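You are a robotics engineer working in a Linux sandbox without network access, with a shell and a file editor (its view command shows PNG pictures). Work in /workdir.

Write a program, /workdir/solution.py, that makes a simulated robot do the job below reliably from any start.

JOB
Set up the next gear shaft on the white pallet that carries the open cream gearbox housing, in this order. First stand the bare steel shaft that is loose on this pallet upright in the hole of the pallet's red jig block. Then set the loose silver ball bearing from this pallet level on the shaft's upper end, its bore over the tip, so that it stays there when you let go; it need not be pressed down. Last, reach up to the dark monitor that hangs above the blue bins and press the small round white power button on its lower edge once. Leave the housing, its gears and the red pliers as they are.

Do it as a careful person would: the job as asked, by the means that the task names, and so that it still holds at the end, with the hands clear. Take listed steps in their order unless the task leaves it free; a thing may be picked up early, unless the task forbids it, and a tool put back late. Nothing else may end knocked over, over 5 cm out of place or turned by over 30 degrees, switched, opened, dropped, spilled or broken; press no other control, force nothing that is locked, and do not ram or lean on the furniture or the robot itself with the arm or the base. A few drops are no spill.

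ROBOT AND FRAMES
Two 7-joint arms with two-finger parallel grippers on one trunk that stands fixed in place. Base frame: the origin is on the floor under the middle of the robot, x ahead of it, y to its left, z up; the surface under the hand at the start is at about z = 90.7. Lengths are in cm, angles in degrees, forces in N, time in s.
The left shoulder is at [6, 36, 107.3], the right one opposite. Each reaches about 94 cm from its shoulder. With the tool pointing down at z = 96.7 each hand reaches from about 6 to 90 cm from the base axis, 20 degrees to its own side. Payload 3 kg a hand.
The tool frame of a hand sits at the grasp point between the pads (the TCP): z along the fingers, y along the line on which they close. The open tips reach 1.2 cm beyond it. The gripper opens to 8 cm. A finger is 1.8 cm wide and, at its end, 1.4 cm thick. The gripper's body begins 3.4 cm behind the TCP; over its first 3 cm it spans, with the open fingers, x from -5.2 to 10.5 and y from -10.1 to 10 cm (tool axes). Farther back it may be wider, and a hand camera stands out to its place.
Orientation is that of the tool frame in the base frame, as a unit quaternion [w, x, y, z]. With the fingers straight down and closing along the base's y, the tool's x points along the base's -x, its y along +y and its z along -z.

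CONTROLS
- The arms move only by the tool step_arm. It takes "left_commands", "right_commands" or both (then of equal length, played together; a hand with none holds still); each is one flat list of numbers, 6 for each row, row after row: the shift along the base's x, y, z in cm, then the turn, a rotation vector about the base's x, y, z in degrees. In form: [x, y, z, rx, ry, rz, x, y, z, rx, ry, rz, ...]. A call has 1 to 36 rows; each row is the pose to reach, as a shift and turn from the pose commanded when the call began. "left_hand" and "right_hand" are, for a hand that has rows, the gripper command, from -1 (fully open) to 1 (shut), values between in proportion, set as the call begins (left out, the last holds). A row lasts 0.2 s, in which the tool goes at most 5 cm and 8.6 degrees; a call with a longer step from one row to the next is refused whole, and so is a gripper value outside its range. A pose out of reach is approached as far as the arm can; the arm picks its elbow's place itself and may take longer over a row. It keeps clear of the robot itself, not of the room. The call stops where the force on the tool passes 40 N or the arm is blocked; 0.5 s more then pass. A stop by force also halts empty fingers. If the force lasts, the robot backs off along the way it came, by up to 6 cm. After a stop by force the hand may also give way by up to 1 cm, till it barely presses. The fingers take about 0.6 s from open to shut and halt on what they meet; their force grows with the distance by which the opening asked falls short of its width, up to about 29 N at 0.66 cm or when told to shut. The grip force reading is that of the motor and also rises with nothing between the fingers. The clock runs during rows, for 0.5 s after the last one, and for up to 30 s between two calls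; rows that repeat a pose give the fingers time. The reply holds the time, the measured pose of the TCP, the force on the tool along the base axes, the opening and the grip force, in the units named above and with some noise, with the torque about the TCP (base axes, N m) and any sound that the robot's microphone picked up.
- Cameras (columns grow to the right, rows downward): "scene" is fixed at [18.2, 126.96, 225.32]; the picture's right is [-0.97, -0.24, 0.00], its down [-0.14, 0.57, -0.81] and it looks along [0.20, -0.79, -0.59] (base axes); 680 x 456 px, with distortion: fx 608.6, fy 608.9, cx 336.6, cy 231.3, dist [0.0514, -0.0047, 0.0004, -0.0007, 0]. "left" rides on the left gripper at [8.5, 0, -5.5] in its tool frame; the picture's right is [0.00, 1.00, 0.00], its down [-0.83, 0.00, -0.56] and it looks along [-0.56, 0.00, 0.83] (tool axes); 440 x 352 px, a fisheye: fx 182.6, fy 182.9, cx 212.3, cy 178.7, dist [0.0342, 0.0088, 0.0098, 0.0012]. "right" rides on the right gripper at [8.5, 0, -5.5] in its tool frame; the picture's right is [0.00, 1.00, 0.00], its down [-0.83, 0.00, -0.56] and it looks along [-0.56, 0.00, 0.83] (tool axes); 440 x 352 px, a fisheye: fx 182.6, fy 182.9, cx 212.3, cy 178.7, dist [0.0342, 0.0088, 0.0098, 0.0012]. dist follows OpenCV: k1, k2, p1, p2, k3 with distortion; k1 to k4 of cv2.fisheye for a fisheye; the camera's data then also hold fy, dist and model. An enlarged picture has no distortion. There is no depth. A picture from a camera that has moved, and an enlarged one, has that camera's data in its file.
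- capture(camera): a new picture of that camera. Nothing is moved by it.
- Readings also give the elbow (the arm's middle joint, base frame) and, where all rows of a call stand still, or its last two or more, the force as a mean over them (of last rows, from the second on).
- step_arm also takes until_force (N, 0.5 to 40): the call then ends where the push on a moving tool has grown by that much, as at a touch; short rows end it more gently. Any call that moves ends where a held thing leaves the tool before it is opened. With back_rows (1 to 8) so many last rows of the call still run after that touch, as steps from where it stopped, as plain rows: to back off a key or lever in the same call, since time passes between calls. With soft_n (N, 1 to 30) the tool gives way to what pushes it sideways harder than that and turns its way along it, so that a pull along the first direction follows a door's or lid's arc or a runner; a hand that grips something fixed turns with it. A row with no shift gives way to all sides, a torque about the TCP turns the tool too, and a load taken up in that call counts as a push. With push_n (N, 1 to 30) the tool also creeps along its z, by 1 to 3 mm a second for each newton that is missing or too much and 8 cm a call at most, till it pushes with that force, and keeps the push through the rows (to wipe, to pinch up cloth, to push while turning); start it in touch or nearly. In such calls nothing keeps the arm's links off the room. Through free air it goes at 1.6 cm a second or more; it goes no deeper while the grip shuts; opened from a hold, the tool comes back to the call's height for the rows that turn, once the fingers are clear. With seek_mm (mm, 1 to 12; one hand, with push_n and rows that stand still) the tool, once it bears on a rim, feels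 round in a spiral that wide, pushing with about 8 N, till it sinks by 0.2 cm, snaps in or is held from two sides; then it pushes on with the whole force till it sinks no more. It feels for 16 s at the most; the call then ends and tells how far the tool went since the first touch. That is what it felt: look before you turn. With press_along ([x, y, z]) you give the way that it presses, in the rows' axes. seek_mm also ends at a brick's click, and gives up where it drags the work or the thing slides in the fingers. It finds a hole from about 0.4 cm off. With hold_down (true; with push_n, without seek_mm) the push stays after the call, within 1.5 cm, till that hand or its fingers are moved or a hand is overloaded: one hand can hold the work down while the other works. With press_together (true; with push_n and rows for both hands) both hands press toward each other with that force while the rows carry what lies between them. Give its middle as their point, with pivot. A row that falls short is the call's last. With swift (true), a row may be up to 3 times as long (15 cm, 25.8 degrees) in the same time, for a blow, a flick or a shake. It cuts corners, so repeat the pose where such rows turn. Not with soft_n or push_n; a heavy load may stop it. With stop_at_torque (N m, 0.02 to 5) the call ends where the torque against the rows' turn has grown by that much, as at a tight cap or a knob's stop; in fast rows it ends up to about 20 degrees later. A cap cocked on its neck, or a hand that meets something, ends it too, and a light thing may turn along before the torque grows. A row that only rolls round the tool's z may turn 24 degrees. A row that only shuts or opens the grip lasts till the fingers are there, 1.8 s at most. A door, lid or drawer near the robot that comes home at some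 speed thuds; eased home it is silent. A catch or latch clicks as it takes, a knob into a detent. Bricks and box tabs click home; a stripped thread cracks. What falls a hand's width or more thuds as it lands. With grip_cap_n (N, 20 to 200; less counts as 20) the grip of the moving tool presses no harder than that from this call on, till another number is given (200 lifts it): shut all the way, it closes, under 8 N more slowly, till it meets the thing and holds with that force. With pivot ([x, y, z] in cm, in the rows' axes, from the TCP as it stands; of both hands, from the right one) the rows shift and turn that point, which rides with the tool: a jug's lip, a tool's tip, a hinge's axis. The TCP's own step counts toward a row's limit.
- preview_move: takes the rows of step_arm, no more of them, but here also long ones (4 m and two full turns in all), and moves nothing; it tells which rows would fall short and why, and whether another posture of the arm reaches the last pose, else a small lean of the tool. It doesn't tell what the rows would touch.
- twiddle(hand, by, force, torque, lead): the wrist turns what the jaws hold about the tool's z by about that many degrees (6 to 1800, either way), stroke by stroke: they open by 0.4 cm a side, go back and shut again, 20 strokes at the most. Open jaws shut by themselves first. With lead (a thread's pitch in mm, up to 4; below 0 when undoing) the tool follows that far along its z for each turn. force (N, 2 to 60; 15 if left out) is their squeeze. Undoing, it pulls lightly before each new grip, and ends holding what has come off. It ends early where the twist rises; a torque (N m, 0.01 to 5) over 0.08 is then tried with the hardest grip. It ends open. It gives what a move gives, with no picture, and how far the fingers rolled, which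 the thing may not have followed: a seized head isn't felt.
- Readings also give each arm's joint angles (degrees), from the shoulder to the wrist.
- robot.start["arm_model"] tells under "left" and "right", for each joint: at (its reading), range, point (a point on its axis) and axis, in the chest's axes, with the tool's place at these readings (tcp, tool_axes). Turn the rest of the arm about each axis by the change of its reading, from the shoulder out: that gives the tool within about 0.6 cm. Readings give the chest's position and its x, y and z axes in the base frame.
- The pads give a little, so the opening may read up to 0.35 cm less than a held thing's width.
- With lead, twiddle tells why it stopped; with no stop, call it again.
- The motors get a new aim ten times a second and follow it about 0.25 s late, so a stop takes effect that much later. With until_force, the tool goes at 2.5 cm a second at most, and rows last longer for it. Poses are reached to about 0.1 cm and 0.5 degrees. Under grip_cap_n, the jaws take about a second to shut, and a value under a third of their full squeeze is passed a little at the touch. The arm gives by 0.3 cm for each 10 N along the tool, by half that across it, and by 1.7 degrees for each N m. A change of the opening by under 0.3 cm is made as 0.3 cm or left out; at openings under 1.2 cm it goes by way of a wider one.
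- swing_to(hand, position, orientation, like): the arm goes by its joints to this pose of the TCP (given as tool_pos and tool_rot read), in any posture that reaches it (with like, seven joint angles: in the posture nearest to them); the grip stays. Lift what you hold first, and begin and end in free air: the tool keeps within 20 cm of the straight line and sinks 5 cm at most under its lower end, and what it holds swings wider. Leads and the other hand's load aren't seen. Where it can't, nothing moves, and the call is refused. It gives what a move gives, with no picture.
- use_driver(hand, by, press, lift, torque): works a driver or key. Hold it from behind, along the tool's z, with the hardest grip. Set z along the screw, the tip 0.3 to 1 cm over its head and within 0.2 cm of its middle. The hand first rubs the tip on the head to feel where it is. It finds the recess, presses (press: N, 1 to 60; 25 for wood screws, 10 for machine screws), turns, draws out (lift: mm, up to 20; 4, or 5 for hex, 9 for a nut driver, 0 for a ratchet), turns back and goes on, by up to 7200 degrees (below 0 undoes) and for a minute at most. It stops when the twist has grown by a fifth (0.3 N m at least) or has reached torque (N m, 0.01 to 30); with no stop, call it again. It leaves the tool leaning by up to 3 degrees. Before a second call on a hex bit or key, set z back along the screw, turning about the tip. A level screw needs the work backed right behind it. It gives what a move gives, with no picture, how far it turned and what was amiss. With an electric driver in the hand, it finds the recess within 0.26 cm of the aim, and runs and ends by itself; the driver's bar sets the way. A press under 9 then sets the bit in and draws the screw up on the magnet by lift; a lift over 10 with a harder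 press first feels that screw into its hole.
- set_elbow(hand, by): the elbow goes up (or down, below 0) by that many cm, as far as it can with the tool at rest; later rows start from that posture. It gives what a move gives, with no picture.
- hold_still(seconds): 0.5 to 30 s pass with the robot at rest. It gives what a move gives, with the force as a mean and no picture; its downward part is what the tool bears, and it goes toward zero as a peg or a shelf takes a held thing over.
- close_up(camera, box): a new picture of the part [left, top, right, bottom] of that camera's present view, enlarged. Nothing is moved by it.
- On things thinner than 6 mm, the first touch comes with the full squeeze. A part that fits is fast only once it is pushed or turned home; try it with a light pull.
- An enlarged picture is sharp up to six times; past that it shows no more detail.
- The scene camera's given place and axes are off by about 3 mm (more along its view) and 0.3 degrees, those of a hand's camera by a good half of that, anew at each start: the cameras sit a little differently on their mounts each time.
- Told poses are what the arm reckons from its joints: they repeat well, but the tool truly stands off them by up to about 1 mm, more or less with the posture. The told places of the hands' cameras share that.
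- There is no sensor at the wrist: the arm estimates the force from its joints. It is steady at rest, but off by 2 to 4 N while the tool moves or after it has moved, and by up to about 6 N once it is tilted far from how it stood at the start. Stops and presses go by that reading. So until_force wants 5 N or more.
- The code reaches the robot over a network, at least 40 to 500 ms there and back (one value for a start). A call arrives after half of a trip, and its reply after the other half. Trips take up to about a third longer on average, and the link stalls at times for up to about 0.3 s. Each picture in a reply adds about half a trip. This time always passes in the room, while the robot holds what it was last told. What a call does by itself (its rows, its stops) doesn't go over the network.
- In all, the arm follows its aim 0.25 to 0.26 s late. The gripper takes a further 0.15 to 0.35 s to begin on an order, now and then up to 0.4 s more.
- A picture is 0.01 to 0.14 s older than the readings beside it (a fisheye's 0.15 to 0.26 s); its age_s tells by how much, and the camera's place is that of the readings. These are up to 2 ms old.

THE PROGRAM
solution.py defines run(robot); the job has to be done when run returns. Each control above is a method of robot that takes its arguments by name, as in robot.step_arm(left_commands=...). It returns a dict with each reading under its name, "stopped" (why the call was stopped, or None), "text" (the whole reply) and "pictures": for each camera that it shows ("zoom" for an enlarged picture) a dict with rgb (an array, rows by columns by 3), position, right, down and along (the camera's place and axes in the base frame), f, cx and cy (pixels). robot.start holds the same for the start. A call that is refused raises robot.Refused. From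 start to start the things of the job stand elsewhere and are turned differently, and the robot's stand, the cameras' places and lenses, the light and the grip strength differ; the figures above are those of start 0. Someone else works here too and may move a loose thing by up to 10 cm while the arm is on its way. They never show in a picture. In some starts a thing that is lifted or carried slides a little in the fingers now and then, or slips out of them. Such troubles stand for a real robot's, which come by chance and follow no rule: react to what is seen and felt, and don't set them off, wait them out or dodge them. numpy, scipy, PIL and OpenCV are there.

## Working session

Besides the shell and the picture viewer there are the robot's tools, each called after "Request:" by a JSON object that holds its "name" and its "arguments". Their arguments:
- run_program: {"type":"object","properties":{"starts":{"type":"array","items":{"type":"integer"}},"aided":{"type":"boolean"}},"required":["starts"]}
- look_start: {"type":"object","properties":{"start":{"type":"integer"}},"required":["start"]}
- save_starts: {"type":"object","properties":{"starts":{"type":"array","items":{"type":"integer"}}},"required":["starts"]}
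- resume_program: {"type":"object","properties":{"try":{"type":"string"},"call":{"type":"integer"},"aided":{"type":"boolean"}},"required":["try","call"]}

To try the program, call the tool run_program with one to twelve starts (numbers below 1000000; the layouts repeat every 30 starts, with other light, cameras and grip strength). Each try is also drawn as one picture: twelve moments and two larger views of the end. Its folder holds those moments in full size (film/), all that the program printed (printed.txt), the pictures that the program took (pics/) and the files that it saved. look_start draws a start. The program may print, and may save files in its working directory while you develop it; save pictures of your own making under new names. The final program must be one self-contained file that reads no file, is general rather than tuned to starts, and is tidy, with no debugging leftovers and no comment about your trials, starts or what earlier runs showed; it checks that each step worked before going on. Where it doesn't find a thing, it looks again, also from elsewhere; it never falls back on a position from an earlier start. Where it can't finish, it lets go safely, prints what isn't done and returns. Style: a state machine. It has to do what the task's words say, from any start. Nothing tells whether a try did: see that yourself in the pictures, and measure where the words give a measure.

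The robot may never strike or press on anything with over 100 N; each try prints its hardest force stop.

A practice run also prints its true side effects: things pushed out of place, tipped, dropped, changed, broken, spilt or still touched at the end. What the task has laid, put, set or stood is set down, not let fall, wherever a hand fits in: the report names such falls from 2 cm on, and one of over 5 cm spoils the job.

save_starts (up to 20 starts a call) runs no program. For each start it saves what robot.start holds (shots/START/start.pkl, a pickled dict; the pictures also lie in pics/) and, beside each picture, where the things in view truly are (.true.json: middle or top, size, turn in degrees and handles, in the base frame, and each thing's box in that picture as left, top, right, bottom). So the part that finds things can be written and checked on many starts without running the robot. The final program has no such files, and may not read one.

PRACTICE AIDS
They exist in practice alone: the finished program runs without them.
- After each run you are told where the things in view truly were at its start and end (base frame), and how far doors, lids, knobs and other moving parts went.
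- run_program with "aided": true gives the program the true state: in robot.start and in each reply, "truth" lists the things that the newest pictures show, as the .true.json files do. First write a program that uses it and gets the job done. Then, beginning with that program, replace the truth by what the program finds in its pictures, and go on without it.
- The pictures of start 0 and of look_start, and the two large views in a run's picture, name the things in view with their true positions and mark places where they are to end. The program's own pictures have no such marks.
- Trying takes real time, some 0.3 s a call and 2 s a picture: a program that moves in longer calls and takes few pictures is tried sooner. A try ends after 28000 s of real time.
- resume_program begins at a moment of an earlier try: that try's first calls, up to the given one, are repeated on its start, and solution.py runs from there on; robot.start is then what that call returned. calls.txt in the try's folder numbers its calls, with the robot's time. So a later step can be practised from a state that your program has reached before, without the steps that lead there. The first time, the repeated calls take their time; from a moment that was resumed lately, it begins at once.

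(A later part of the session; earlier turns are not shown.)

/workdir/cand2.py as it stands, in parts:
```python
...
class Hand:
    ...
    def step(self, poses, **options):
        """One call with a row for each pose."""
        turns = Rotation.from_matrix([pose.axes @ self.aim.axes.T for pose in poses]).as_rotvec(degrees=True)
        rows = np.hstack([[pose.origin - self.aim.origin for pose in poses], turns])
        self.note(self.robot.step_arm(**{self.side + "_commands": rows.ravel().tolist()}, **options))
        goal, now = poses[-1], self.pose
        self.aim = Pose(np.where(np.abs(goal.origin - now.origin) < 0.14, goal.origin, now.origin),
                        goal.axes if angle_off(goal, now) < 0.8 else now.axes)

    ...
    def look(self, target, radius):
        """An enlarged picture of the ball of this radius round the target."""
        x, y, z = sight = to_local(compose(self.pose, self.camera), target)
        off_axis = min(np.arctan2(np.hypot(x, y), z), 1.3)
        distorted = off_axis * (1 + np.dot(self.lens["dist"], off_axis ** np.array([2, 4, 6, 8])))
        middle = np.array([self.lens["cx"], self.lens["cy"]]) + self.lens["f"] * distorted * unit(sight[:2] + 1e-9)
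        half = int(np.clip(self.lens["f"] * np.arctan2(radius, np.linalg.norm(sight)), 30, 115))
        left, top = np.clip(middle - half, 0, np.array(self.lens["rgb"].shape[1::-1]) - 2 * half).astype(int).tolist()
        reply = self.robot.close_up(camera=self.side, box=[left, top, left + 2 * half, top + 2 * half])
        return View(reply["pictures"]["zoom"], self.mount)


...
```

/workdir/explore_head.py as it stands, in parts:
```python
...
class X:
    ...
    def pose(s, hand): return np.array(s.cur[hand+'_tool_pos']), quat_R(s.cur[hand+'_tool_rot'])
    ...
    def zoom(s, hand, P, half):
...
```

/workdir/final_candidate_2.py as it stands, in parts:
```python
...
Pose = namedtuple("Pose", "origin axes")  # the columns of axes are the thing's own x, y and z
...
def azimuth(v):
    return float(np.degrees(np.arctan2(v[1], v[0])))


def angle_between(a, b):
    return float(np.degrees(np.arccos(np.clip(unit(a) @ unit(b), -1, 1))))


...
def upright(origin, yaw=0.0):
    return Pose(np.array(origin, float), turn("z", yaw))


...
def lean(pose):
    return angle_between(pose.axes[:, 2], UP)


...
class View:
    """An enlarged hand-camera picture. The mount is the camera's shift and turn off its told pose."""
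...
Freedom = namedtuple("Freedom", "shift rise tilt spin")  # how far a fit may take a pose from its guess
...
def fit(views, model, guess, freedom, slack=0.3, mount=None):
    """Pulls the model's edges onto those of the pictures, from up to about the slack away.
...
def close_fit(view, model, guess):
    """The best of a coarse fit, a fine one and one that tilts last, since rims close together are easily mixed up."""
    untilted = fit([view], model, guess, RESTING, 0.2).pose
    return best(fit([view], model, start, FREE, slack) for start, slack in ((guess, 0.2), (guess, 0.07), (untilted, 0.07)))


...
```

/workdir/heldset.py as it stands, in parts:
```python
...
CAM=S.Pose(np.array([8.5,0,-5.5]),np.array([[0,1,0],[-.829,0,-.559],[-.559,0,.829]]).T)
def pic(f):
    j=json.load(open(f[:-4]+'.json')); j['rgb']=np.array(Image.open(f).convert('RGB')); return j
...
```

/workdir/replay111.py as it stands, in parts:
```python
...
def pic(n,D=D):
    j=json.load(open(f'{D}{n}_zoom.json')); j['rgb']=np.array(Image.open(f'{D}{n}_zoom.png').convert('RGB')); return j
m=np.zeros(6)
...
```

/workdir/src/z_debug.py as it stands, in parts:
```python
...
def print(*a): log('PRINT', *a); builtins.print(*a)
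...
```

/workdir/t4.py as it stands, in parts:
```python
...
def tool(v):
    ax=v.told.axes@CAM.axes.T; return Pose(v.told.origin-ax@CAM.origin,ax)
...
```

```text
truly, parts that move: monitor power button slides from 0 (shut) to 2 (open) mm: -0 at the start, -0 to -0 on the way, -0 at the end; track roller turns from 0 (shut) to 360 (open) degrees: 0 at the start, 0 to 0 on the way, 0 at the end; track roller turns from 0 (shut) to 360 (open) degrees: 0 at the start, 0 to 0 on the way, 0 at the end; input shaft turns from 0 (shut) to 360 (open) degrees: -0 at the start, -0 to -0 on the way, 0 at the end; track roller turns from 0 (shut) to 360 (open) degrees: 0 at the start, 0 to 0 on the way, 0 at the end; track roller turns from 0 (shut) to 360 (open) degrees: 0 at the start, 0 to 0 on the way, 0 at the end; track roller turns from 0 (shut) to 360 (open) degrees: 0 at the start, 0 to 0 on the way, 0 at the end; track roller turns from 0 (shut) to 360 (open) degrees: 0 at the start, 0 to 0 on the way, 0 at the end

start 119: the program ran to its end; ended at 219 s after 100 calls; force stops 0; side effects: none; picture: runs/038_start119/film.png
truly, at the start (base frame, cm): steel shaft middle [49.3, -2.9, 97.4], turned 85.0 degrees; near jig's hole top [53.5, -12.4, 92.8], turned 5.0 degrees; ball bearing middle [63.4, 11.1, 92.7], turned 0.0 degrees; mouth of the shaft's upper journal top [49.3, -2.9, 101.9], turned 85.0 degrees; monitor power button middle [77.0, -2.7, 146.6], slid to -0.0 (shut 0.0, open 0.2); oil bottle cap middle [83.2, -27.2, 130.2], turned -180.0 degrees; oil bottle middle [83.2, -27.2, 126.3], turned -180.0 degrees; nut middle [89.7, -20.0, 124.7], turned 165.0 degrees; thumb screw middle [61.5, 59.3, 100.8], turned 180.0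 degrees; nut middle [89.8, -17.5, 124.7], turned 142.0 degrees; parts bin middle [94.4, -41.0, 129.4], turned -180.0 degrees; nut middle [92.2, -20.1, 124.7], turned 73.0 degrees; parts bin middle [91.9, -16.5, 129.4], turned 180.0 degrees; cross screwdriver middle [72.0, 43.0, 93.5], turned -172.0 degrees; washer middle [89.3, -7.8, 124.4], turned 150.0 degrees; track roller middle [63.6, -34.6, 88.0], turned to 0.0 degrees (shut 0.0, open 360.0)
truly, at the end (base frame, cm): steel shaft middle [53.4, -12.4, 98.2], turned 85.0 degrees; near jig's hole top [53.5, -12.4, 92.8], turned 5.0 degrees; ball bearing middle [53.4, -12.4, 103.4], turned 0.0 degrees; mouth of the shaft's upper journal top [53.4, -12.4, 102.7], turned 85.0 degrees; monitor power button middle [77.0, -2.7, 146.6], slid to -0.0 (shut 0.0, open 0.2); thumb screw middle [61.5, 59.3, 100.8], turned 180.0 degrees; track roller middle [31.0, -39.2, 88.0], turned to 0.0 degrees (shut 0.0, open 360.0); track roller middle [31.0, -34.6, 88.0], turned to 0.0 degrees (shut 0.0, open 360.0); input shaft middle [39.9, -9.3, 99.8], turned to 0.0 degrees (shut 0.0, open 360.0); small gear assembly middle [39.5, -9.3, 99.8], turned 180.0 degrees; track roller middle [31.0, -43.7, 88.0], turned to 0.0 degrees (shut 0.0, open 360.0); track roller middle [31.0, -30.1, 88.0], turned to 0.0 degrees (shut 0.0, open 360.0); track roller middle [31.0, -48.3, 88.0], turned to 0.0 degrees (shut 0.0, open 360.0); track roller middle [31.0, -25.5, 88.0], turned to 0.0 degrees (shut 0.0, open 360.0); track roller middle [31.0, 24.5, 88.0], turned to 0.0 degrees (shut 0.0, open 360.0); shaft jig middle [53.5, -12.4, 93.8], turned 5.0 degrees
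truly, parts that move: monitor power button slides from 0 (shut) to 2 (open) mm: -0 at the start, -0 to -0 on the way, -0 at the end; track roller turns from 0 (shut) to 360 (open) degrees: 0 at the start, -0.6 to 0.1 on the way, -0.6 at the end; track roller turns from 0 (shut) to 360 (open) degrees: 0 at the start, 0 to 0 on the way, 0 at the end; track roller turns from 0 (shut) to 360 (open) degrees: 0 at the start, 0 to 0 on the way, 0 at the end; input shaft turns from 0 (shut) to 360 (open) degrees: -0 at the start, -0 to -0 on the way, 0 at the end; track roller turns from 0 (shut) to 360 (open) degrees: 0 at the start, 0 to 0 on the way, 0 at the end; track roller turns from 0 (shut) to 360 (open) degrees: 0 at the start, 0 to 0 on the way, 0 at the end; track roller turns from 0 (shut) to 360 (open) degrees: 0 at the start, 0 to 0 on the way, 0 at the end

start 120: the program ran to its end; ended at 185 s after 98 calls; force stops 0; side effects: none; picture: runs/038_start120/film.png
truly, at the start (base frame, cm): steel shaft middle [52.9, -10.8, 97.4], turned -112.0 degrees; near jig's hole top [49.5, -0.2, 92.8], turned 89.0 degrees; ball bearing middle [52.5, 12.6, 92.7], turned -175.0 degrees; mouth of the shaft's upper journal top [52.9, -10.8, 101.9], turned -112.0 degrees; oil bottle cap middle [78.2, -22.2, 130.2], turned -180.0 degrees; oil bottle middle [78.2, -22.2, 126.3], turned -180.0 degrees; parts bin middle [89.4, -36.0, 129.4], turned -180.0 degrees; parts bin middle [86.9, -11.5, 129.4], turned 180.0 degrees; parts bin middle [89.4, -39.0, 108.9], turned -180.0 degrees; thumb screw middle [56.5, 64.3, 100.8], turned 180.0 degrees; cross screwdriver middle [67.0, 48.0, 93.5], turned -172.0 degrees; washer middle [81.7, -3.0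, 124.4], turned -120.0 degrees; press ram middle [92.5, 56.5, 121.4], slid to -0.0 (shut 0.0, open 6.1); track roller middle [58.6, -34.2, 88.0], turned to 0.0 degrees (shut 0.0, open 360.0); track roller middle [58.6, -38.7, 88.0], turned to 0.0 degrees (shut 0.0, open 360.0); track roller middle [58.6, -29.6, 88.0], turned to 0.0 degrees (shut 0.0, open 360.0)
truly, at the end (base frame, cm): steel shaft middle [49.5, 0.0, 98.2], turned -113.0 degrees; near jig's hole top [49.5, 0.0, 92.8], turned 89.0 degrees; ball bearing middle [49.5, 0.0, 103.4], turned -177.0 degrees; mouth of the shaft's upper journal top [49.5, 0.0, 102.7], turned -113.0 degrees; monitor power button middle [72.0, 2.3, 146.6], slid to -0.0 (shut 0.0, open 0.2); gearbox cover middle [36.4, -66.8, 102.9], turned -180.0 degrees; thumb screw middle [56.5, 64.3, 100.8], turned 180.0 degrees; pliers handle middle [41.9, 17.1, 92.6], turned to 30.0 degrees (shut 0.0, open 38.0); track roller middle [58.6, -38.7, 88.0], turned to 0.0 degrees (shut 0.0, open 360.0); track roller middle [58.6, -34.2, 88.0], turned to 0.0 degrees (shut 0.0, open 360.0); track roller middle [58.6, -43.3, 88.0], turned to 0.0 degrees (shut 0.0, open 360.0); track roller middle [58.6, -29.6, 88.0], turned to 0.0 degrees (shut 0.0, open 360.0); track roller middle [58.6, 29.5, 88.0], turned to 0.0 degrees (shut 0.0, open 360.0); track roller middle [58.6, -47.8, 88.0], turned to 0.0 degrees (shut 0.0, open 360.0); circlip pliers middle [40.7, 12.9, 92.6], turned -34.0 degrees; track roller middle [26.0, -38.7, 88.0], turned to 0.0 degrees (shut 0.0, open 360.0)
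truly, parts that move: press ram slides from 0 (shut) to 61 (open) mm: -0 at the start, -0 to -0 on the way, -0 at the end; track roller turns from 0 (shut) to 360 (open) degrees: 0 at the start, 0 to 0 on the way, 0 at the end; track roller turns from 0 (shut) to 360 (open) degrees: 0 at the start, 0 to 0 on the way, 0 at the end; track roller turns from 0 (shut) to 360 (open) degrees: 0 at the start, 0 to 0 on the way, 0 at the end; track roller turns from 0 (shut) to 360 (open) degrees: 0 at the start, 0 to 0 on the way, 0 at the end; track roller turns from 0 (shut) to 360 (open) degrees: 0 at the start, 0 to 0 on the way, 0 at the end; track roller turns from 0 (shut) to 360 (open) degrees: 0 at the start, 0 to 0 on the way, 0 at the end; track roller turns from 0 (shut) to 360 (open) degrees: 0 at the start, 0 to 0 on the way, 0 at the end
Setback: the fingers met something on their way to the bearing.

start 121: the program ran to its end; ended at 194 s after 98 calls; force stops 0; side effects: none; picture: runs/038_start121/film.png
truly, at the start (base frame, cm): steel shaft middle [62.0, -17.0, 97.4], turned -148.0 degrees; near jig's hole top [60.8, -2.1, 92.8], turned 5.0 degrees; ball bearing middle [62.0, 7.9, 92.7], turned -176.0 degrees; mouth of the shaft's upper journal top [62.0, -17.0, 101.9], turned -148.0 degrees; thumb screw middle [61.5, 54.3, 100.8], turned 180.0 degrees; parts bin middle [91.9, -21.5, 129.4], turned 180.0 degrees; parts bin middle [94.4, -46.0, 129.4], turned -180.0 degrees; gearbox cover middle [61.5, 64.1, 102.9], turned 180.0 degrees; cross screwdriver middle [72.0, 38.0, 93.5], turned -172.0 degrees; 4 mm hex driver bit middle [84.4, 14.7, 108.2], turned -180.0 degrees; input shaft middle [39.9, -14.3, 99.8], turned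 to -0.0 degrees (shut 0.0, open 360.0); small gear assembly middle [39.5, -14.3, 99.8], turned -180.0 degrees; 5 mm hex driver bit middle [84.4, 13.1, 108.2], turned -180.0 degrees; press ram middle [97.5, 46.5, 121.4], slid to -0.0 (shut 0.0, open 6.1); finished output shaft middle [61.4, 65.5, 99.8], turned to 0.0 degrees (shut 0.0, open 360.0); track roller middle [63.6, -35.1, 88.0], turned to 0.0 degrees (shut 0.0, open 360.0)
truly, at the end (base frame, cm): steel shaft middle [60.8, -2.1, 98.2], turned -149.0 degrees; near jig's hole top [60.8, -2.1, 92.8], turned 5.0 degrees; ball bearing middle [60.8, -2.1, 103.4], turned -177.0 degrees; mouth of the shaft's upper journal top [60.8, -2.1, 102.7], turned -149.0 degrees; monitor power button middle [77.0, -7.7, 146.6], slid to -0.0 (shut 0.0, open 0.2); thumb screw middle [61.5, 54.3, 100.8], turned 180.0 degrees; input shaft middle [39.9, -14.3, 99.8], turned to 0.0 degrees (shut 0.0, open 360.0); small gear assembly middle [39.5, -14.3, 99.8], turned -180.0 degrees; track roller middle [31.0, -39.6, 88.0], turned to 0.0 degrees (shut 0.0, open 360.0); track roller middle [31.0, -35.1, 88.0], turned to 0.0 degrees (shut 0.0, open 360.0); track roller middle [31.0, -44.2, 88.0], turned to 0.0 degrees (shut 0.0, open 360.0); track roller middle [31.0, -30.5, 88.0], turned to 0.0 degrees (shut 0.0, open 360.0); gearbox cover middle [61.5, 64.1, 102.9], turned 180.0 degrees; track roller middle [31.0, -48.7, 88.0], turned to 0.0 degrees (shut 0.0, open 360.0); large gear assembly middle [39.5, -7.7, 99.8], turned -180.0 degrees; output shaft middle [39.4, -7.7, 99.8], turned to -0.0 degrees (shut 0.0, open 360.0)
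truly, parts that move: input shaft turns from 0 (shut) to 360 (open) degrees: -0 at the start, -0 to -0 on the way, 0 at the end; press ram slides from 0 (shut) to 61 (open) mm: -0 at the start, -0 to -0 on the way, -0 at the end; finished output shaft turns from 0 (shut) to 360 (open) degrees: 0 at the start, 0 to 0 on the way, 0 at the end; track roller turns from 0 (shut) to 360 (open) degrees: 0 at the start, 0 to 0 on the way, 0 at the end; track roller turns from 0 (shut) to 360 (open) degrees: 0 at the start, 0 to 0 on the way, 0 at the end; track roller turns from 0 (shut) to 360 (open) degrees: 0 at the start, 0 to 0 on the way, 0 at the end; track roller turns from 0 (shut) to 360 (open) degrees: 0 at the start, 0 to 0 on the way, 0 at the end; track roller turns from 0 (shut) to 360 (open) degrees: 0 at the start, 0 to 0 on the way, 0 at the end
Setback: the bearing is no longer where it was seen.

start 122: the program ran to its end; ended at 251 s after 151 calls; force stops 0; side effects: none; picture: runs/038_start122/film.png
truly, at the start (base frame, cm): steel shaft middle [49.6, -9.2, 97.4], turned 145.0 degrees; near jig's hole top [57.8, -3.8, 92.8], turned 179.0 degrees; ball bearing middle [58.9, 7.5, 92.7], turned -28.0 degrees; mouth of the shaft's upper journal top [49.7, -9.2, 101.9], turned 145.0 degrees; oil bottle cap middle [83.2, -27.2, 130.2], turned -180.0 degrees; oil bottle middle [83.2, -27.2, 126.3], turned -180.0 degrees; thumb screw middle [61.5, 59.3, 100.8], turned 180.0 degrees; parts bin middle [94.4, -41.0, 129.4], turned -180.0 degrees; parts bin middle [91.9, -16.5, 129.4], turned 180.0 degrees; cross screwdriver middle [72.0, 43.0, 93.5], turned -172.0 degrees; track roller middle [63.6, -34.6, 88.0], turned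 to 0.0 degrees (shut 0.0, open 360.0); track roller middle [63.6, -39.2, 88.0], turned to 0.0 degrees (shut 0.0, open 360.0); track roller middle [63.6, -30.1, 88.0], turned to 0.0 degrees (shut 0.0, open 360.0); gearbox cover middle [61.5, 69.1, 102.9], turned 180.0 degrees; track roller middle [63.6, -43.7, 88.0], turned to 0.0 degrees (shut 0.0, open 360.0); press ram middle [97.5, 51.5, 121.4], slid to -0.0 (shut 0.0, open 6.1)
truly, at the end (base frame, cm): steel shaft middle [57.7, -3.8, 98.2], turned 145.0 degrees; near jig's hole top [57.8, -3.8, 92.8], turned 179.0 degrees; ball bearing middle [57.7, -3.8, 103.4], turned -28.0 degrees; mouth of the shaft's upper journal top [57.7, -3.8, 102.7], turned 145.0 degrees; monitor power button middle [77.0, -2.7, 146.6], slid to -0.0 (shut 0.0, open 0.2); thumb screw middle [61.5, 59.3, 100.8], turned 180.0 degrees; track roller middle [31.0, -39.2, 88.0], turned to 0.0 degrees (shut 0.0, open 360.0); track roller middle [31.0, -34.6, 88.0], turned to 0.0 degrees (shut 0.0, open 360.0); input shaft middle [39.7, -9.3, 99.8], turned to 0.1 degrees (shut 0.0, open 360.0); small gear assembly middle [39.3, -9.3, 99.8], turned 180.0 degrees; track roller middle [31.0, -43.7, 88.0], turned to 0.0 degrees (shut 0.0, open 360.0); track roller middle [31.0, -30.1, 88.0], turned to 0.0 degrees (shut 0.0, open 360.0); track roller middle [31.0, -48.3, 88.0], turned to 0.0 degrees (shut 0.0, open 360.0); track roller middle [31.0, -25.5, 88.0], turned to 0.0 degrees (shut 0.0, open 360.0); track roller middle [31.0, 24.5, 88.0], turned to 0.0 degrees (shut 0.0, open 360.0); gearbox cover middle [41.4, -71.8, 102.9], turned -180.0 degrees
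truly, parts that move: track roller turns from 0 (shut) to 360 (open) degrees: 0 at the start, 0 to 0 on the way, 0 at the end; track roller turns from 0 (shut) to 360 (open) degrees: 0 at the start, 0 to 0 on the way, 0 at the end; track roller turns from 0 (shut) to 360 (open) degrees: 0 at the start, 0 to 0 on the way, 0 at the end; track roller turns from 0 (shut) to 360 (open) degrees: 0 at the start, 0 to 0 on the way, 0 at the end; press ram slides from 0 (shut) to 61 (open) mm: -0 at the start, -0 to -0 on the way, -0 at the end; track roller turns from 0 (shut) to 360 (open) degrees: 0 at the start, 0 to 0 on the way, 0 at the end; track roller turns from 0 (shut) to 360 (open) degrees: 0 at the start, 0 to 0 on the way, 0 at the end; input shaft turns from 0 (shut) to 360 (open) degrees: 0.1 at the start, -0 to 0.1 on the way, 0.1 at the end
Setback: the shaft did not come to bear on its seat.
Setback: the shaft did not come to bear on its seat.
Setback: the shaft did not come to bear on its seat.
Setback: the shaft did not come to bear on its seat.
Setback: the right hand fell short: stopped in row 4 (right hand): the held thing left the tool; the commanded pose is now the measured one.
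Setback: the right hand fell short: stopped in row 9 (right hand): the held thing left the tool; the commanded pose is now the measured one.

start 123: the program ran to its end; ended at 166 s after 86 calls; force stops 0; side effects: none; picture: runs/038_start123/film.png
truly, at the start (base frame, cm): steel shaft middle [50.8, -13.1, 97.4], turned -154.0 degrees; near jig's hole top [61.3, -6.1, 92.8], turned -73.0 degrees; ball bearing middle [59.6, 9.6, 92.7], turned 139.0 degrees; mouth of the shaft's upper journal top [50.8, -13.1, 101.9], turned -154.0 degrees; oil bottle middle [83.2, -27.2, 126.3], turned -180.0 degrees; nut middle [87.1, -19.9, 124.7], turned -103.0 degrees; nut middle [89.7, -20.0, 124.7], turned 165.0 degrees; thumb screw middle [61.5, 59.3, 100.8], turned 180.0 degrees; green acknowledge button middle [88.5, 26.4, 111.1], slid to -0.0 (shut 0.0, open 0.3); parts bin middle [94.4, -41.0, 129.4], turned -180.0 degrees; nut middle [92.2, -20.1, 124.7], turned 73.0 degrees; parts bin middle [91.9, -16.5, 129.4], turned 180.0 degrees; cross screwdriver middle [72.0, 43.0, 93.5], turned -172.0 degrees; washer middle [89.3, -7.8, 124.4], turned 150.0 degrees; track roller middle [63.6, -34.6, 88.0], turned to 0.0 degrees (shut 0.0, open 360.0); track roller middle [63.6, -39.2, 88.0], turned to 0.0 degrees (shut 0.0, open 360.0)
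truly, at the end (base frame, cm): steel shaft middle [61.3, -6.0, 98.2], turned -154.0 degrees; near jig's hole top [61.3, -6.0, 92.8], turned -73.0 degrees; ball bearing middle [61.3, -6.0, 103.4], turned 139.0 degrees; mouth of the shaft's upper journal top [61.3, -6.0, 102.7], turned -154.0 degrees; monitor power button middle [77.0, -2.7, 146.6], slid to -0.0 (shut 0.0, open 0.2); thumb screw middle [61.5, 59.3, 100.8], turned 180.0 degrees; track roller middle [31.0, -39.2, 88.0], turned to 0.0 degrees (shut 0.0, open 360.0); track roller middle [31.0, -34.6, 88.0], turned to 0.0 degrees (shut 0.0, open 360.0); track roller middle [31.0, -43.7, 88.0], turned to 0.0 degrees (shut 0.0, open 360.0); input shaft middle [39.9, -9.2, 99.8], turned to 0.0 degrees (shut 0.0, open 360.0); small gear assembly middle [39.5, -9.2, 99.8], turned -180.0 degrees; track roller middle [31.0, -30.1, 88.0], turned to 0.0 degrees (shut 0.0, open 360.0); track roller middle [31.0, -48.3, 88.0], turned to 0.0 degrees (shut 0.0, open 360.0); track roller middle [31.0, -25.5, 88.0], turned to 0.0 degrees (shut 0.0, open 360.0); track roller middle [31.0, 24.5, 88.0], turned to 0.0 degrees (shut 0.0, open 360.0); gearbox cover middle [41.4, -71.8, 102.9], turned -180.0 degrees
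truly, parts that move: green acknowledge button slides from 0 (shut) to 3 (open) mm: -0 at the start, -0 to -0 on the way, -0 at the end; track roller turns from 0 (shut) to 360 (open) degrees: 0 at the start, 0 to 0 on the way, 0 at the end; track roller turns from 0 (shut) to 360 (open) degrees: 0 at the start, 0 to 0 on the way, 0 at the end; track roller turns from 0 (shut) to 360 (open) degrees: 0 at the start, 0 to 0 on the way, 0 at the end; track roller turns from 0 (shut) to 360 (open) degrees: 0 at the start, 0 to 0 on the way, 0 at the end; input shaft turns from 0 (shut) to 360 (open) degrees: -0 at the start, -0 to -0 on the way, 0 at the end; track roller turns from 0 (shut) to 360 (open) degrees: 0 at the start, 0 to 0 on the way, 0 at the end; track roller turns from 0 (shut) to 360 (open) degrees: 0 at the start, 0 to 0 on the way, 0 at the end
```

```bash
cd /workdir
cat > ends.py <<'P'
import sys,glob
from PIL import Image,ImageDraw
ds=sorted(glob.glob(f'runs/{sys.argv[1]}_*'))
W,H=340,228
m=Image.new('RGB',(W*4,H*((len(ds)+3)//4)))
for k,d in enumerate(ds):
    f=sorted(glob.glob(d+'/film/*'))
    f=[x for x in f if x.endswith(('png','jpg'))]
    i=Image.open(f[11] if len(f)>11 else f[-1]).convert('RGB').resize((W,H)); ImageDraw.Draw(i).text((4,4),d[9:],fill='yellow'); m.paste(i,(k%4*W,k//4*H))
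m.save('/tmp/ends.png'); print(f)
P
python3 ends.py 038; sed -n 24,75p runs/038_start122/calls.txt | tr '\n' ';' | sed 's/step_arm/S/g; s/close_up/C/g'; echo; ls runs/038_start122/pics/*zoom.png | sed 's/.*\///; s/_zoom.png//' | tr '\n' ' '; echo; ls runs/038_start113/pics/*zoom.png | sed 's/.*\///; s/_zoom.png//' | tr '\n' ' '
```

```text
['runs/038_start123/film/00_0s.png', 'runs/038_start123/film/01_15s.png', 'runs/038_start123/film/02_29s.png', 'runs/038_start123/film/03_47s.png', 'runs/038_start123/film/04_60s.png', 'runs/038_start123/film/05_71s.png', 'runs/038_start123/film/06_83s.png', 'runs/038_start123/film/07_101s.png', 'runs/038_start123/film/08_112s.png', 'runs/038_start123/film/09_136s.png', 'runs/038_start123/film/10_155s.png', 'runs/038_start123/film/11_166s.png']
24 46.2 s C;25 48.6 s S;26 50.4 s S;27 50.4 s C;28 54.6 s S;29 54.6 s C;30 56.9 s S;31 58.4 s S;32 58.5 s C;33 60.1 s S;34 62.1 s S;35 62.1 s C;36 63.4 s S;37 63.5 s C;38 65.5 s S;39 67.0 s S;40 67.0 s C;41 68.7 s S;42 70.7 s S;43 70.7 s C;44 72.0 s S;45 72.0 s C;46 74.1 s S;47 75.5 s S;48 75.6 s C;49 77.2 s S;50 79.2 s S;51 79.2 s C;52 80.5 s S;53 80.6 s C;54 82.8 s S;55 84.2 s S;56 84.3 s C;57 85.9 s S;58 87.9 s S;59 87.9 s C;60 89.2 s S;61 89.2 s C;62 91.5 s S;63 95.4 s S;64 95.4 s C;65 97.8 s S;66 100.2 s S;67 101.4 s S;68 101.4 s C;69 105.0 s S;70 105.1 s C;71 106.8 s S;72 106.9 s C;73 109.3 s S;74 109.3 s C;75 112.9 s S;
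005 007 010 012 015 017 020 022 028 031 034 037 040 044 046 050 054 056 059 063 065 069 073 075 079 084 086 089 091 094 098 100 104 109 111 113 117 120 123 128 130 132 136 138 142 144 148 152 154 159 161 164 166 168 176 
005 007 010 012 015 017 020 022 026 029 033 035 039 043 045 049 054 057 059 066 069 071 074 076 079 083 085 089 092 095 100 102 111 114 116 118 120 129 
```

View /tmp/ends.png

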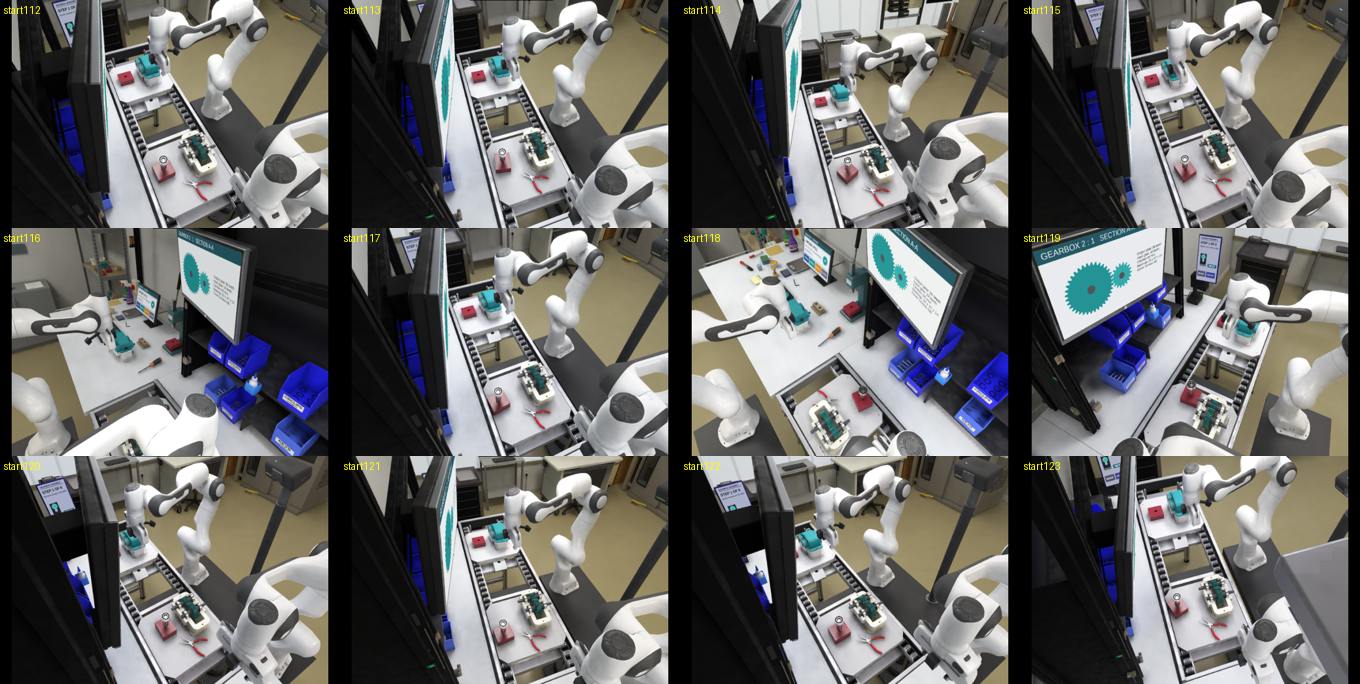

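```bash
cd /workdir && export OMP_NUM_THREADS=1 OPENBLAS_NUM_THREADS=1; cat > lastpics.py <<'P'
import sys,glob
from PIL import Image,ImageDraw
ds=sorted(glob.glob(f'runs/{sys.argv[1]}_*')); W=110
m=Image.new('RGB',(W*len(ds),W))
for k,d in enumerate(ds):
    i=Image.open(sorted(glob.glob(d+'/pics/*zoom.png'))[-1]).convert('RGB').resize((W,W)); ImageDraw.Draw(i).text((4,W-14),d[9:],fill='red'); m.paste(i,(k*W,0))
m.save('/tmp/last.png')
P
python3 lastpics.py 038
cat > replay122.py <<'P'
import sys
from heldset import *
import final_candidate_2 as N
np.set_printoptions(precision=2,suppress=True)
D,hole,yaw=sys.argv[1]+'/pics/',eval(sys.argv[2]),float(sys.argv[3])
P=lambda n:pic(f'{D}{n}_zoom.png')
m=np.zeros(6); views=[N.View(P(n),m) for n in ('007','010','012','015')]
f=N.fit(views,N.jig_edges,N.upright([*hole,95.7],yaw),N.Freedom(1,.5,.2,3),.6,m); m=f.mount; jig=f.pose
print('jig',jig.origin,f.support,m[:3],np.degrees(m[3:]))
ims=[]
for n in sys.argv[4:]:
    v=N.View(P(n),m); u,_,vt=np.linalg.svd(v.told.axes@CAM.axes.T); axes=u@vt; tool=N.Pose(v.told.origin-axes@CAM.origin,axes)
    r=N.close_fit(v,N.seated_shaft_edges,N.upright(tool.origin-7.9*N.UP))
    j=N.fit([v],N.jig_edges,jig,N.ON_PALLET,.25)
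    print(n,'tcp',tool.origin,'yaw %.0f tilt %.1f'%(N.azimuth(-axes[:,0]),N.angle_between(axes[:,2],-N.UP)),'foot',r.pose.origin,'lean %.1f sup %.2f'%(N.lean(r.pose),r.support),'hole',j.pose.origin,'%.2f'%j.support)
    ims.append(v.rgb.astype(np.uint8))
Image.fromarray(np.hstack(ims[:4])).save('/tmp/m.png')
P
python3 replay122.py runs/038_start113 "[59.7,-4.1]" 79 033 035 039 043 045 049; python3 replay122.py runs/038_start122 "[57.8,-3.8]" 179 034 037 040 044 046 050 054 056 059 063 065 069 073 075 079
python3 - <<'P'
from PIL import Image
a=Image.open('/tmp/m.png'); b=Image.open('/tmp/last.png')
m=Image.new('RGB',(1320,440)); m.paste(a.resize((1320,330)),(0,0)); m.paste(b,(0,330)); m.save('/tmp/m.png')
P
```

```text
jig [59.7  -4.02 95.64] 0.9468782246112823 [ 0.06 -0.02  0.07] [-0.11  0.21 -0.31]
033 tcp [ 52.42 -15.9  103.96] yaw 85 tilt 0.3 foot [ 52.46 -16.01  96.  ] lean 0.3 sup 0.87 hole [59.61 -3.97 95.7 ] 0.44
035 tcp [ 59.79  -3.95 106.49] yaw 85 tilt 0.6 foot [59.81 -4.04 98.54] lean 0.2 sup 0.83 hole [59.67 -4.03 95.69] 0.91
039 tcp [ 59.71  -3.84 103.68] yaw 85 tilt 0.6 foot [59.74 -3.94 95.72] lean 0.2 sup 0.82 hole [59.7  -3.95 95.66] 0.69
043 tcp [ 59.69  -3.83 106.56] yaw 85 tilt 0.6 foot [59.71 -3.92 98.6 ] lean 0.3 sup 0.82 hole [59.69 -3.98 95.65] 0.77
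045 tcp [ 59.69  -3.83 106.56] yaw 85 tilt 0.6 foot [59.71 -3.93 98.6 ] lean 0.2 sup 0.84 hole [59.68 -4.03 95.7 ] 0.94
049 tcp [ 59.67  -3.87 100.81] yaw 85 tilt 0.6 foot [59.68 -3.95 92.85] lean 0.2 sup 0.79 hole [59.71 -3.87 95.66] 0.54
jig [57.76 -3.77 95.64] 0.9282469004392624 [-0.06 -0.05  0.38] [-0.04  0.05  0.01]
034 tcp [ 49.6   -9.21 103.95] yaw -175 tilt 0.8 foot [49.55 -9.17 96.02] lean 0.7 sup 0.74 hole [57.77 -3.72 95.64] 0.10
037 tcp [ 57.75  -3.85 106.54] yaw -175 tilt 0.4 foot [57.82 -3.89 98.6 ] lean 0.4 sup 0.76 hole [57.71 -3.79 95.61] 0.93
040 tcp [ 57.69  -3.82 103.65] yaw -175 tilt 0.5 foot [57.64 -3.83 95.73] lean 0.9 sup 0.78 hole [57.76 -3.77 95.64] 0.70
044 tcp [ 57.66  -3.82 106.53] yaw -175 tilt 0.5 foot [57.6  -3.83 98.61] lean 0.9 sup 0.78 hole [57.71 -3.77 95.63] 0.76
046 tcp [ 57.67  -3.81 106.54] yaw -175 tilt 0.2 foot [57.74 -3.79 98.58] lean 0.4 sup 0.81 hole [57.71 -3.76 95.62] 0.94
050 tcp [ 57.67  -3.78 103.65] yaw -175 tilt 0.2 foot [57.63 -3.79 95.73] lean 0.8 sup 0.79 hole [57.76 -3.78 95.64] 0.70
054 tcp [ 57.66  -3.74 106.55] yaw -175 tilt 0.2 foot [57.62 -3.76 98.64] lean 0.9 sup 0.77 hole [57.74 -3.75 95.63] 0.77
056 tcp [ 57.68  -3.75 106.55] yaw -175 tilt 0.5 foot [57.75 -3.73 98.6 ] lean 0.3 sup 0.79 hole [57.73 -3.75 95.61] 0.93
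059 tcp [ 57.7   -3.78 103.66] yaw -175 tilt 0.4 foot [57.72 -3.83 95.74] lean 0.6 sup 0.79 hole [57.77 -3.76 95.65] 0.70
063 tcp [ 57.65  -3.77 106.53] yaw -175 tilt 0.4 foot [57.71 -3.82 98.56] lean 0.5 sup 0.77 hole [57.74 -3.73 95.63] 0.78
065 tcp [ 57.65  -3.8  106.52] yaw -175 tilt 0.2 foot [57.63 -3.82 98.59] lean 0.6 sup 0.79 hole [57.71 -3.77 95.63] 0.93
069 tcp [ 57.64  -3.74 103.65] yaw -175 tilt 0.3 foot [57.6  -3.69 95.72] lean 0.8 sup 0.78 hole [57.73 -3.73 95.64] 0.70
073 tcp [ 57.6   -3.77 106.48] yaw -175 tilt 0.3 foot [57.56 -3.74 98.57] lean 0.9 sup 0.74 hole [57.74 -3.74 95.63] 0.78
075 tcp [ 57.6   -3.77 106.58] yaw -175 tilt 0.5 foot [57.65 -3.76 98.63] lean 0.1 sup 0.78 hole [57.71 -3.74 95.62] 0.93
079 tcp [ 57.7   -3.75 100.77] yaw -175 tilt 0.5 foot [57.7  -3.77 92.85] lean 0.5 sup 0.76 hole [57.79 -3.75 95.66] 0.60
```

View /tmp/m.png

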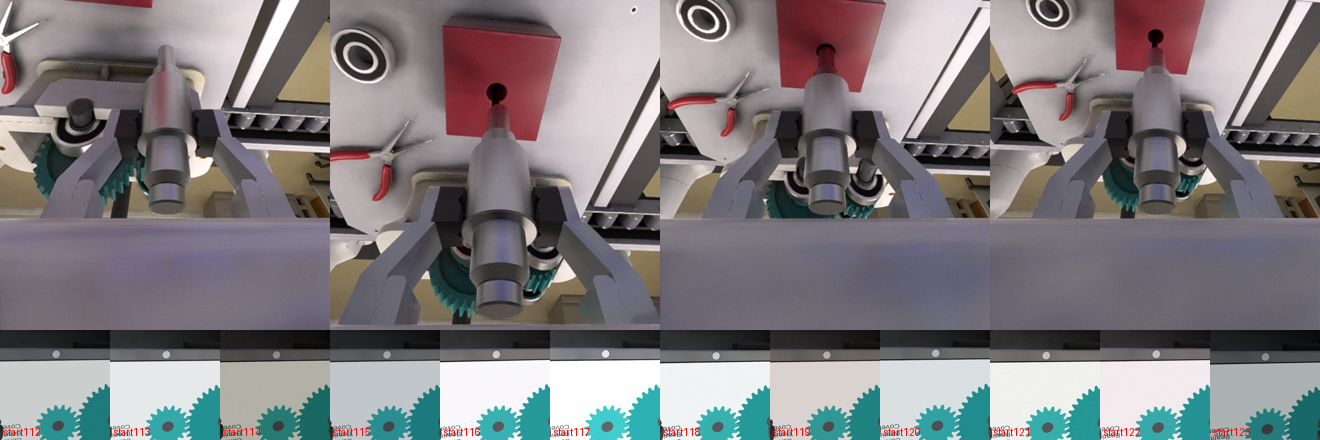

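```bash
cd /workdir
cat > seek_test.py <<'P'
import numpy as np
def run(robot):
    r=robot.start; st={'r':r}
    pos=lambda: np.array(st['r']['right_tool_pos'])
    def go(goal,n=4,**k):
        d=np.array(goal)-pos(); rows=[list(d*min(1,(i+1)/n))+[0,0,0] for i in range(n+2)]
        st['r']=robot.step_arm(right_commands=[float(x) for row in rows for x in row],**k)
    hole=np.array([57.76,-3.77])
    for off in ((-.2,0),(0,.2),(.25,-.1),(-.1,-.3),(.17,.17)):
        p=pos(); go([p[0],p[1],104.2]); go([*(hole+off),104.2])
        go([*(hole+off),100.3],16,until_force=7); a=pos(); t=st['r']['clock']
        st['r']=robot.step_arm(right_commands=[0.]*18,push_n=8,seek_mm=4,press_along=[0,0,-1])
        r=st['r']
        print(off,a,'->',pos(),'%.1fs'%(r['clock']-t),r['right_contact_force'],r['right_tool_rot'],r['stopped'],[l for l in r['text'].split('\n') if not l.startswith(('left','right','chest','clock'))])
P
cp seek_test.py solution.py
```

```text
(no output)
```

Request:
{"name": "resume_program", "arguments": {"try": "038_start122", "call": 38}}

```text
start 122: the program ran to its end; ended at 167 s after 20 calls; force stops 0; side effects: shaft is still touched; picture: runs/039_start122/film.png
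truly, at the start (base frame, cm): steel shaft middle [49.6, -9.2, 97.4], turned 145.0 degrees; near jig's hole top [57.8, -3.8, 92.8], turned 179.0 degrees; ball bearing middle [58.9, 7.5, 92.7], turned -28.0 degrees; mouth of the shaft's upper journal top [49.7, -9.2, 101.9], turned 145.0 degrees; oil bottle cap middle [83.2, -27.2, 130.2], turned -180.0 degrees; oil bottle middle [83.2, -27.2, 126.3], turned -180.0 degrees; thumb screw middle [61.5, 59.3, 100.8], turned 180.0 degrees; parts bin middle [94.4, -41.0, 129.4], turned -180.0 degrees; parts bin middle [91.9, -16.5, 129.4], turned 180.0 degrees; cross screwdriver middle [72.0, 43.0, 93.5], turned -172.0 degrees; track roller middle [63.6, -34.6, 88.0], turned to 0.0 degrees (shut 0.0, open 360.0); track roller middle [63.6, -39.2, 88.0], turned to 0.0 degrees (shut 0.0, open 360.0); track roller middle [63.6, -30.1, 88.0], turned to 0.0 degrees (shut 0.0, open 360.0); gearbox cover middle [61.5, 69.1, 102.9], turned 180.0 degrees; track roller middle [63.6, -43.7, 88.0], turned to 0.0 degrees (shut 0.0, open 360.0); press ram middle [97.5, 51.5, 121.4], slid to -0.0 (shut 0.0, open 6.1)
truly, at the end (base frame, cm): steel shaft middle [57.9, -3.6, 98.2], turned 147.0 degrees; near jig's hole top [58.0, -3.6, 92.8], turned 179.0 degrees; ball bearing middle [58.9, 7.8, 92.7], turned -28.0 degrees; mouth of the shaft's upper journal top [58.0, -3.6, 102.7], turned 147.0 degrees; shaft jig middle [58.0, -3.6, 93.8], turned 179.0 degrees; workpiece pallet middle [47.3, -0.5, 90.7], turned -180.0 degrees; large gear assembly middle [39.5, -2.4, 99.8], turned 180.0 degrees; output shaft middle [39.4, -2.4, 99.8], turned to 0.0 degrees (shut 0.0, open 360.0); input shaft middle [39.7, -9.0, 99.8], turned to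 0.1 degrees (shut 0.0, open 360.0); gearbox housing middle [39.5, -3.8, 95.9], turned 180.0 degrees; small gear assembly middle [39.3, -9.0, 99.8], turned 180.0 degrees; pliers handle middle [46.9, 12.3, 92.6], turned to 30.0 degrees (shut 0.0, open 38.0); circlip pliers middle [45.7, 8.0, 92.6], turned -33.0 degrees; track roller middle [63.6, -21.0, 88.0], turned to 0.0 degrees (shut 0.0, open 360.0); track roller middle [63.6, 15.4, 88.0], turned to 0.0 degrees (shut 0.0, open 360.0); track roller middle [63.6, -25.5, 88.0], turned to 0.0 degrees (shut 0.0, open 360.0)
truly, parts that move: track roller turns from 0 (shut) to 360 (open) degrees: 0 at the start, 0 to 0 on the way, 0 at the end; track roller turns from 0 (shut) to 360 (open) degrees: 0 at the start, 0 to 0 on the way, 0 at the end; track roller turns from 0 (shut) to 360 (open) degrees: 0 at the start, 0 to 0 on the way, 0 at the end; track roller turns from 0 (shut) to 360 (open) degrees: 0 at the start, 0 to 0 on the way, 0 at the end; press ram slides from 0 (shut) to 61 (open) mm: -0 at the start, -0 to -0 on the way, -0 at the end; track roller turns from 0 (shut) to 360 (open) degrees: 0 at the start, 0 to 0 on the way, 0 at the end; track roller turns from 0 (shut) to 360 (open) degrees: 0 at the start, 0 to 0 on the way, 0 at the end; input shaft turns from 0 (shut) to 360 (open) degrees: 0.1 at the start, -0 to 0.1 on the way, 0.1 at the end
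(-0.2, 0) [ 57.52  -3.81 103.62] -> [ 57.87  -3.54 100.75] 16.1s [0.1, 2.0, -0.5] [0.0, 0.999, 0.043, -0.003] stopped in row 3 (right hand): it sank and bears again, or is held from two sides; the commanded pose is now the measured one ['the right tool went since the first touch: [0.34, 0.26, -2.88]', 'stopped in row 3 (right hand): it sank and bears again, or is held from two sides; the commanded pose is now the measured one']
(0, 0.2) [ 57.75  -3.58 103.59] -> [ 58.05  -3.48 100.74] 5.5s [-0.8, 1.4, -0.1] [0.0, 0.999, 0.043, -0.004] stopped in row 3 (right hand): it sank and bears again, or is held from two sides; the commanded pose is now the measured one ['the right tool went since the first touch: [0.28, 0.09, -2.83]', 'stopped in row 3 (right hand): it sank and bears again, or is held from two sides; the commanded pose is now the measured one']
(0.25, -0.1) [ 58.04  -3.84 103.64] -> [ 57.89  -3.78 103.62] 17.1s [1.9, 0.1, 7.3] [-0.001, 0.999, 0.044, -0.001] None ['the right tool went since the first touch: [-0.09, 0.08, -0.03]']
(-0.1, -0.3) [ 57.64  -4.1  103.59] -> [ 57.58  -4.05 103.6 ] 17.2s [0.9, -0.1, 7.7] [0.0, 0.999, 0.047, -0.001] None ['the right tool went since the first touch: [-0.06, 0.04, 0.0]']
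(0.17, 0.17) [ 57.96  -3.63 100.71] -> [ 57.89  -3.52 100.7 ] 17.2s [2.6, 0.1, 6.7] [-0.001, 0.999, 0.045, -0.001] None ['the right tool went since the first touch: [-0.04, 0.08, 0.0]']
```

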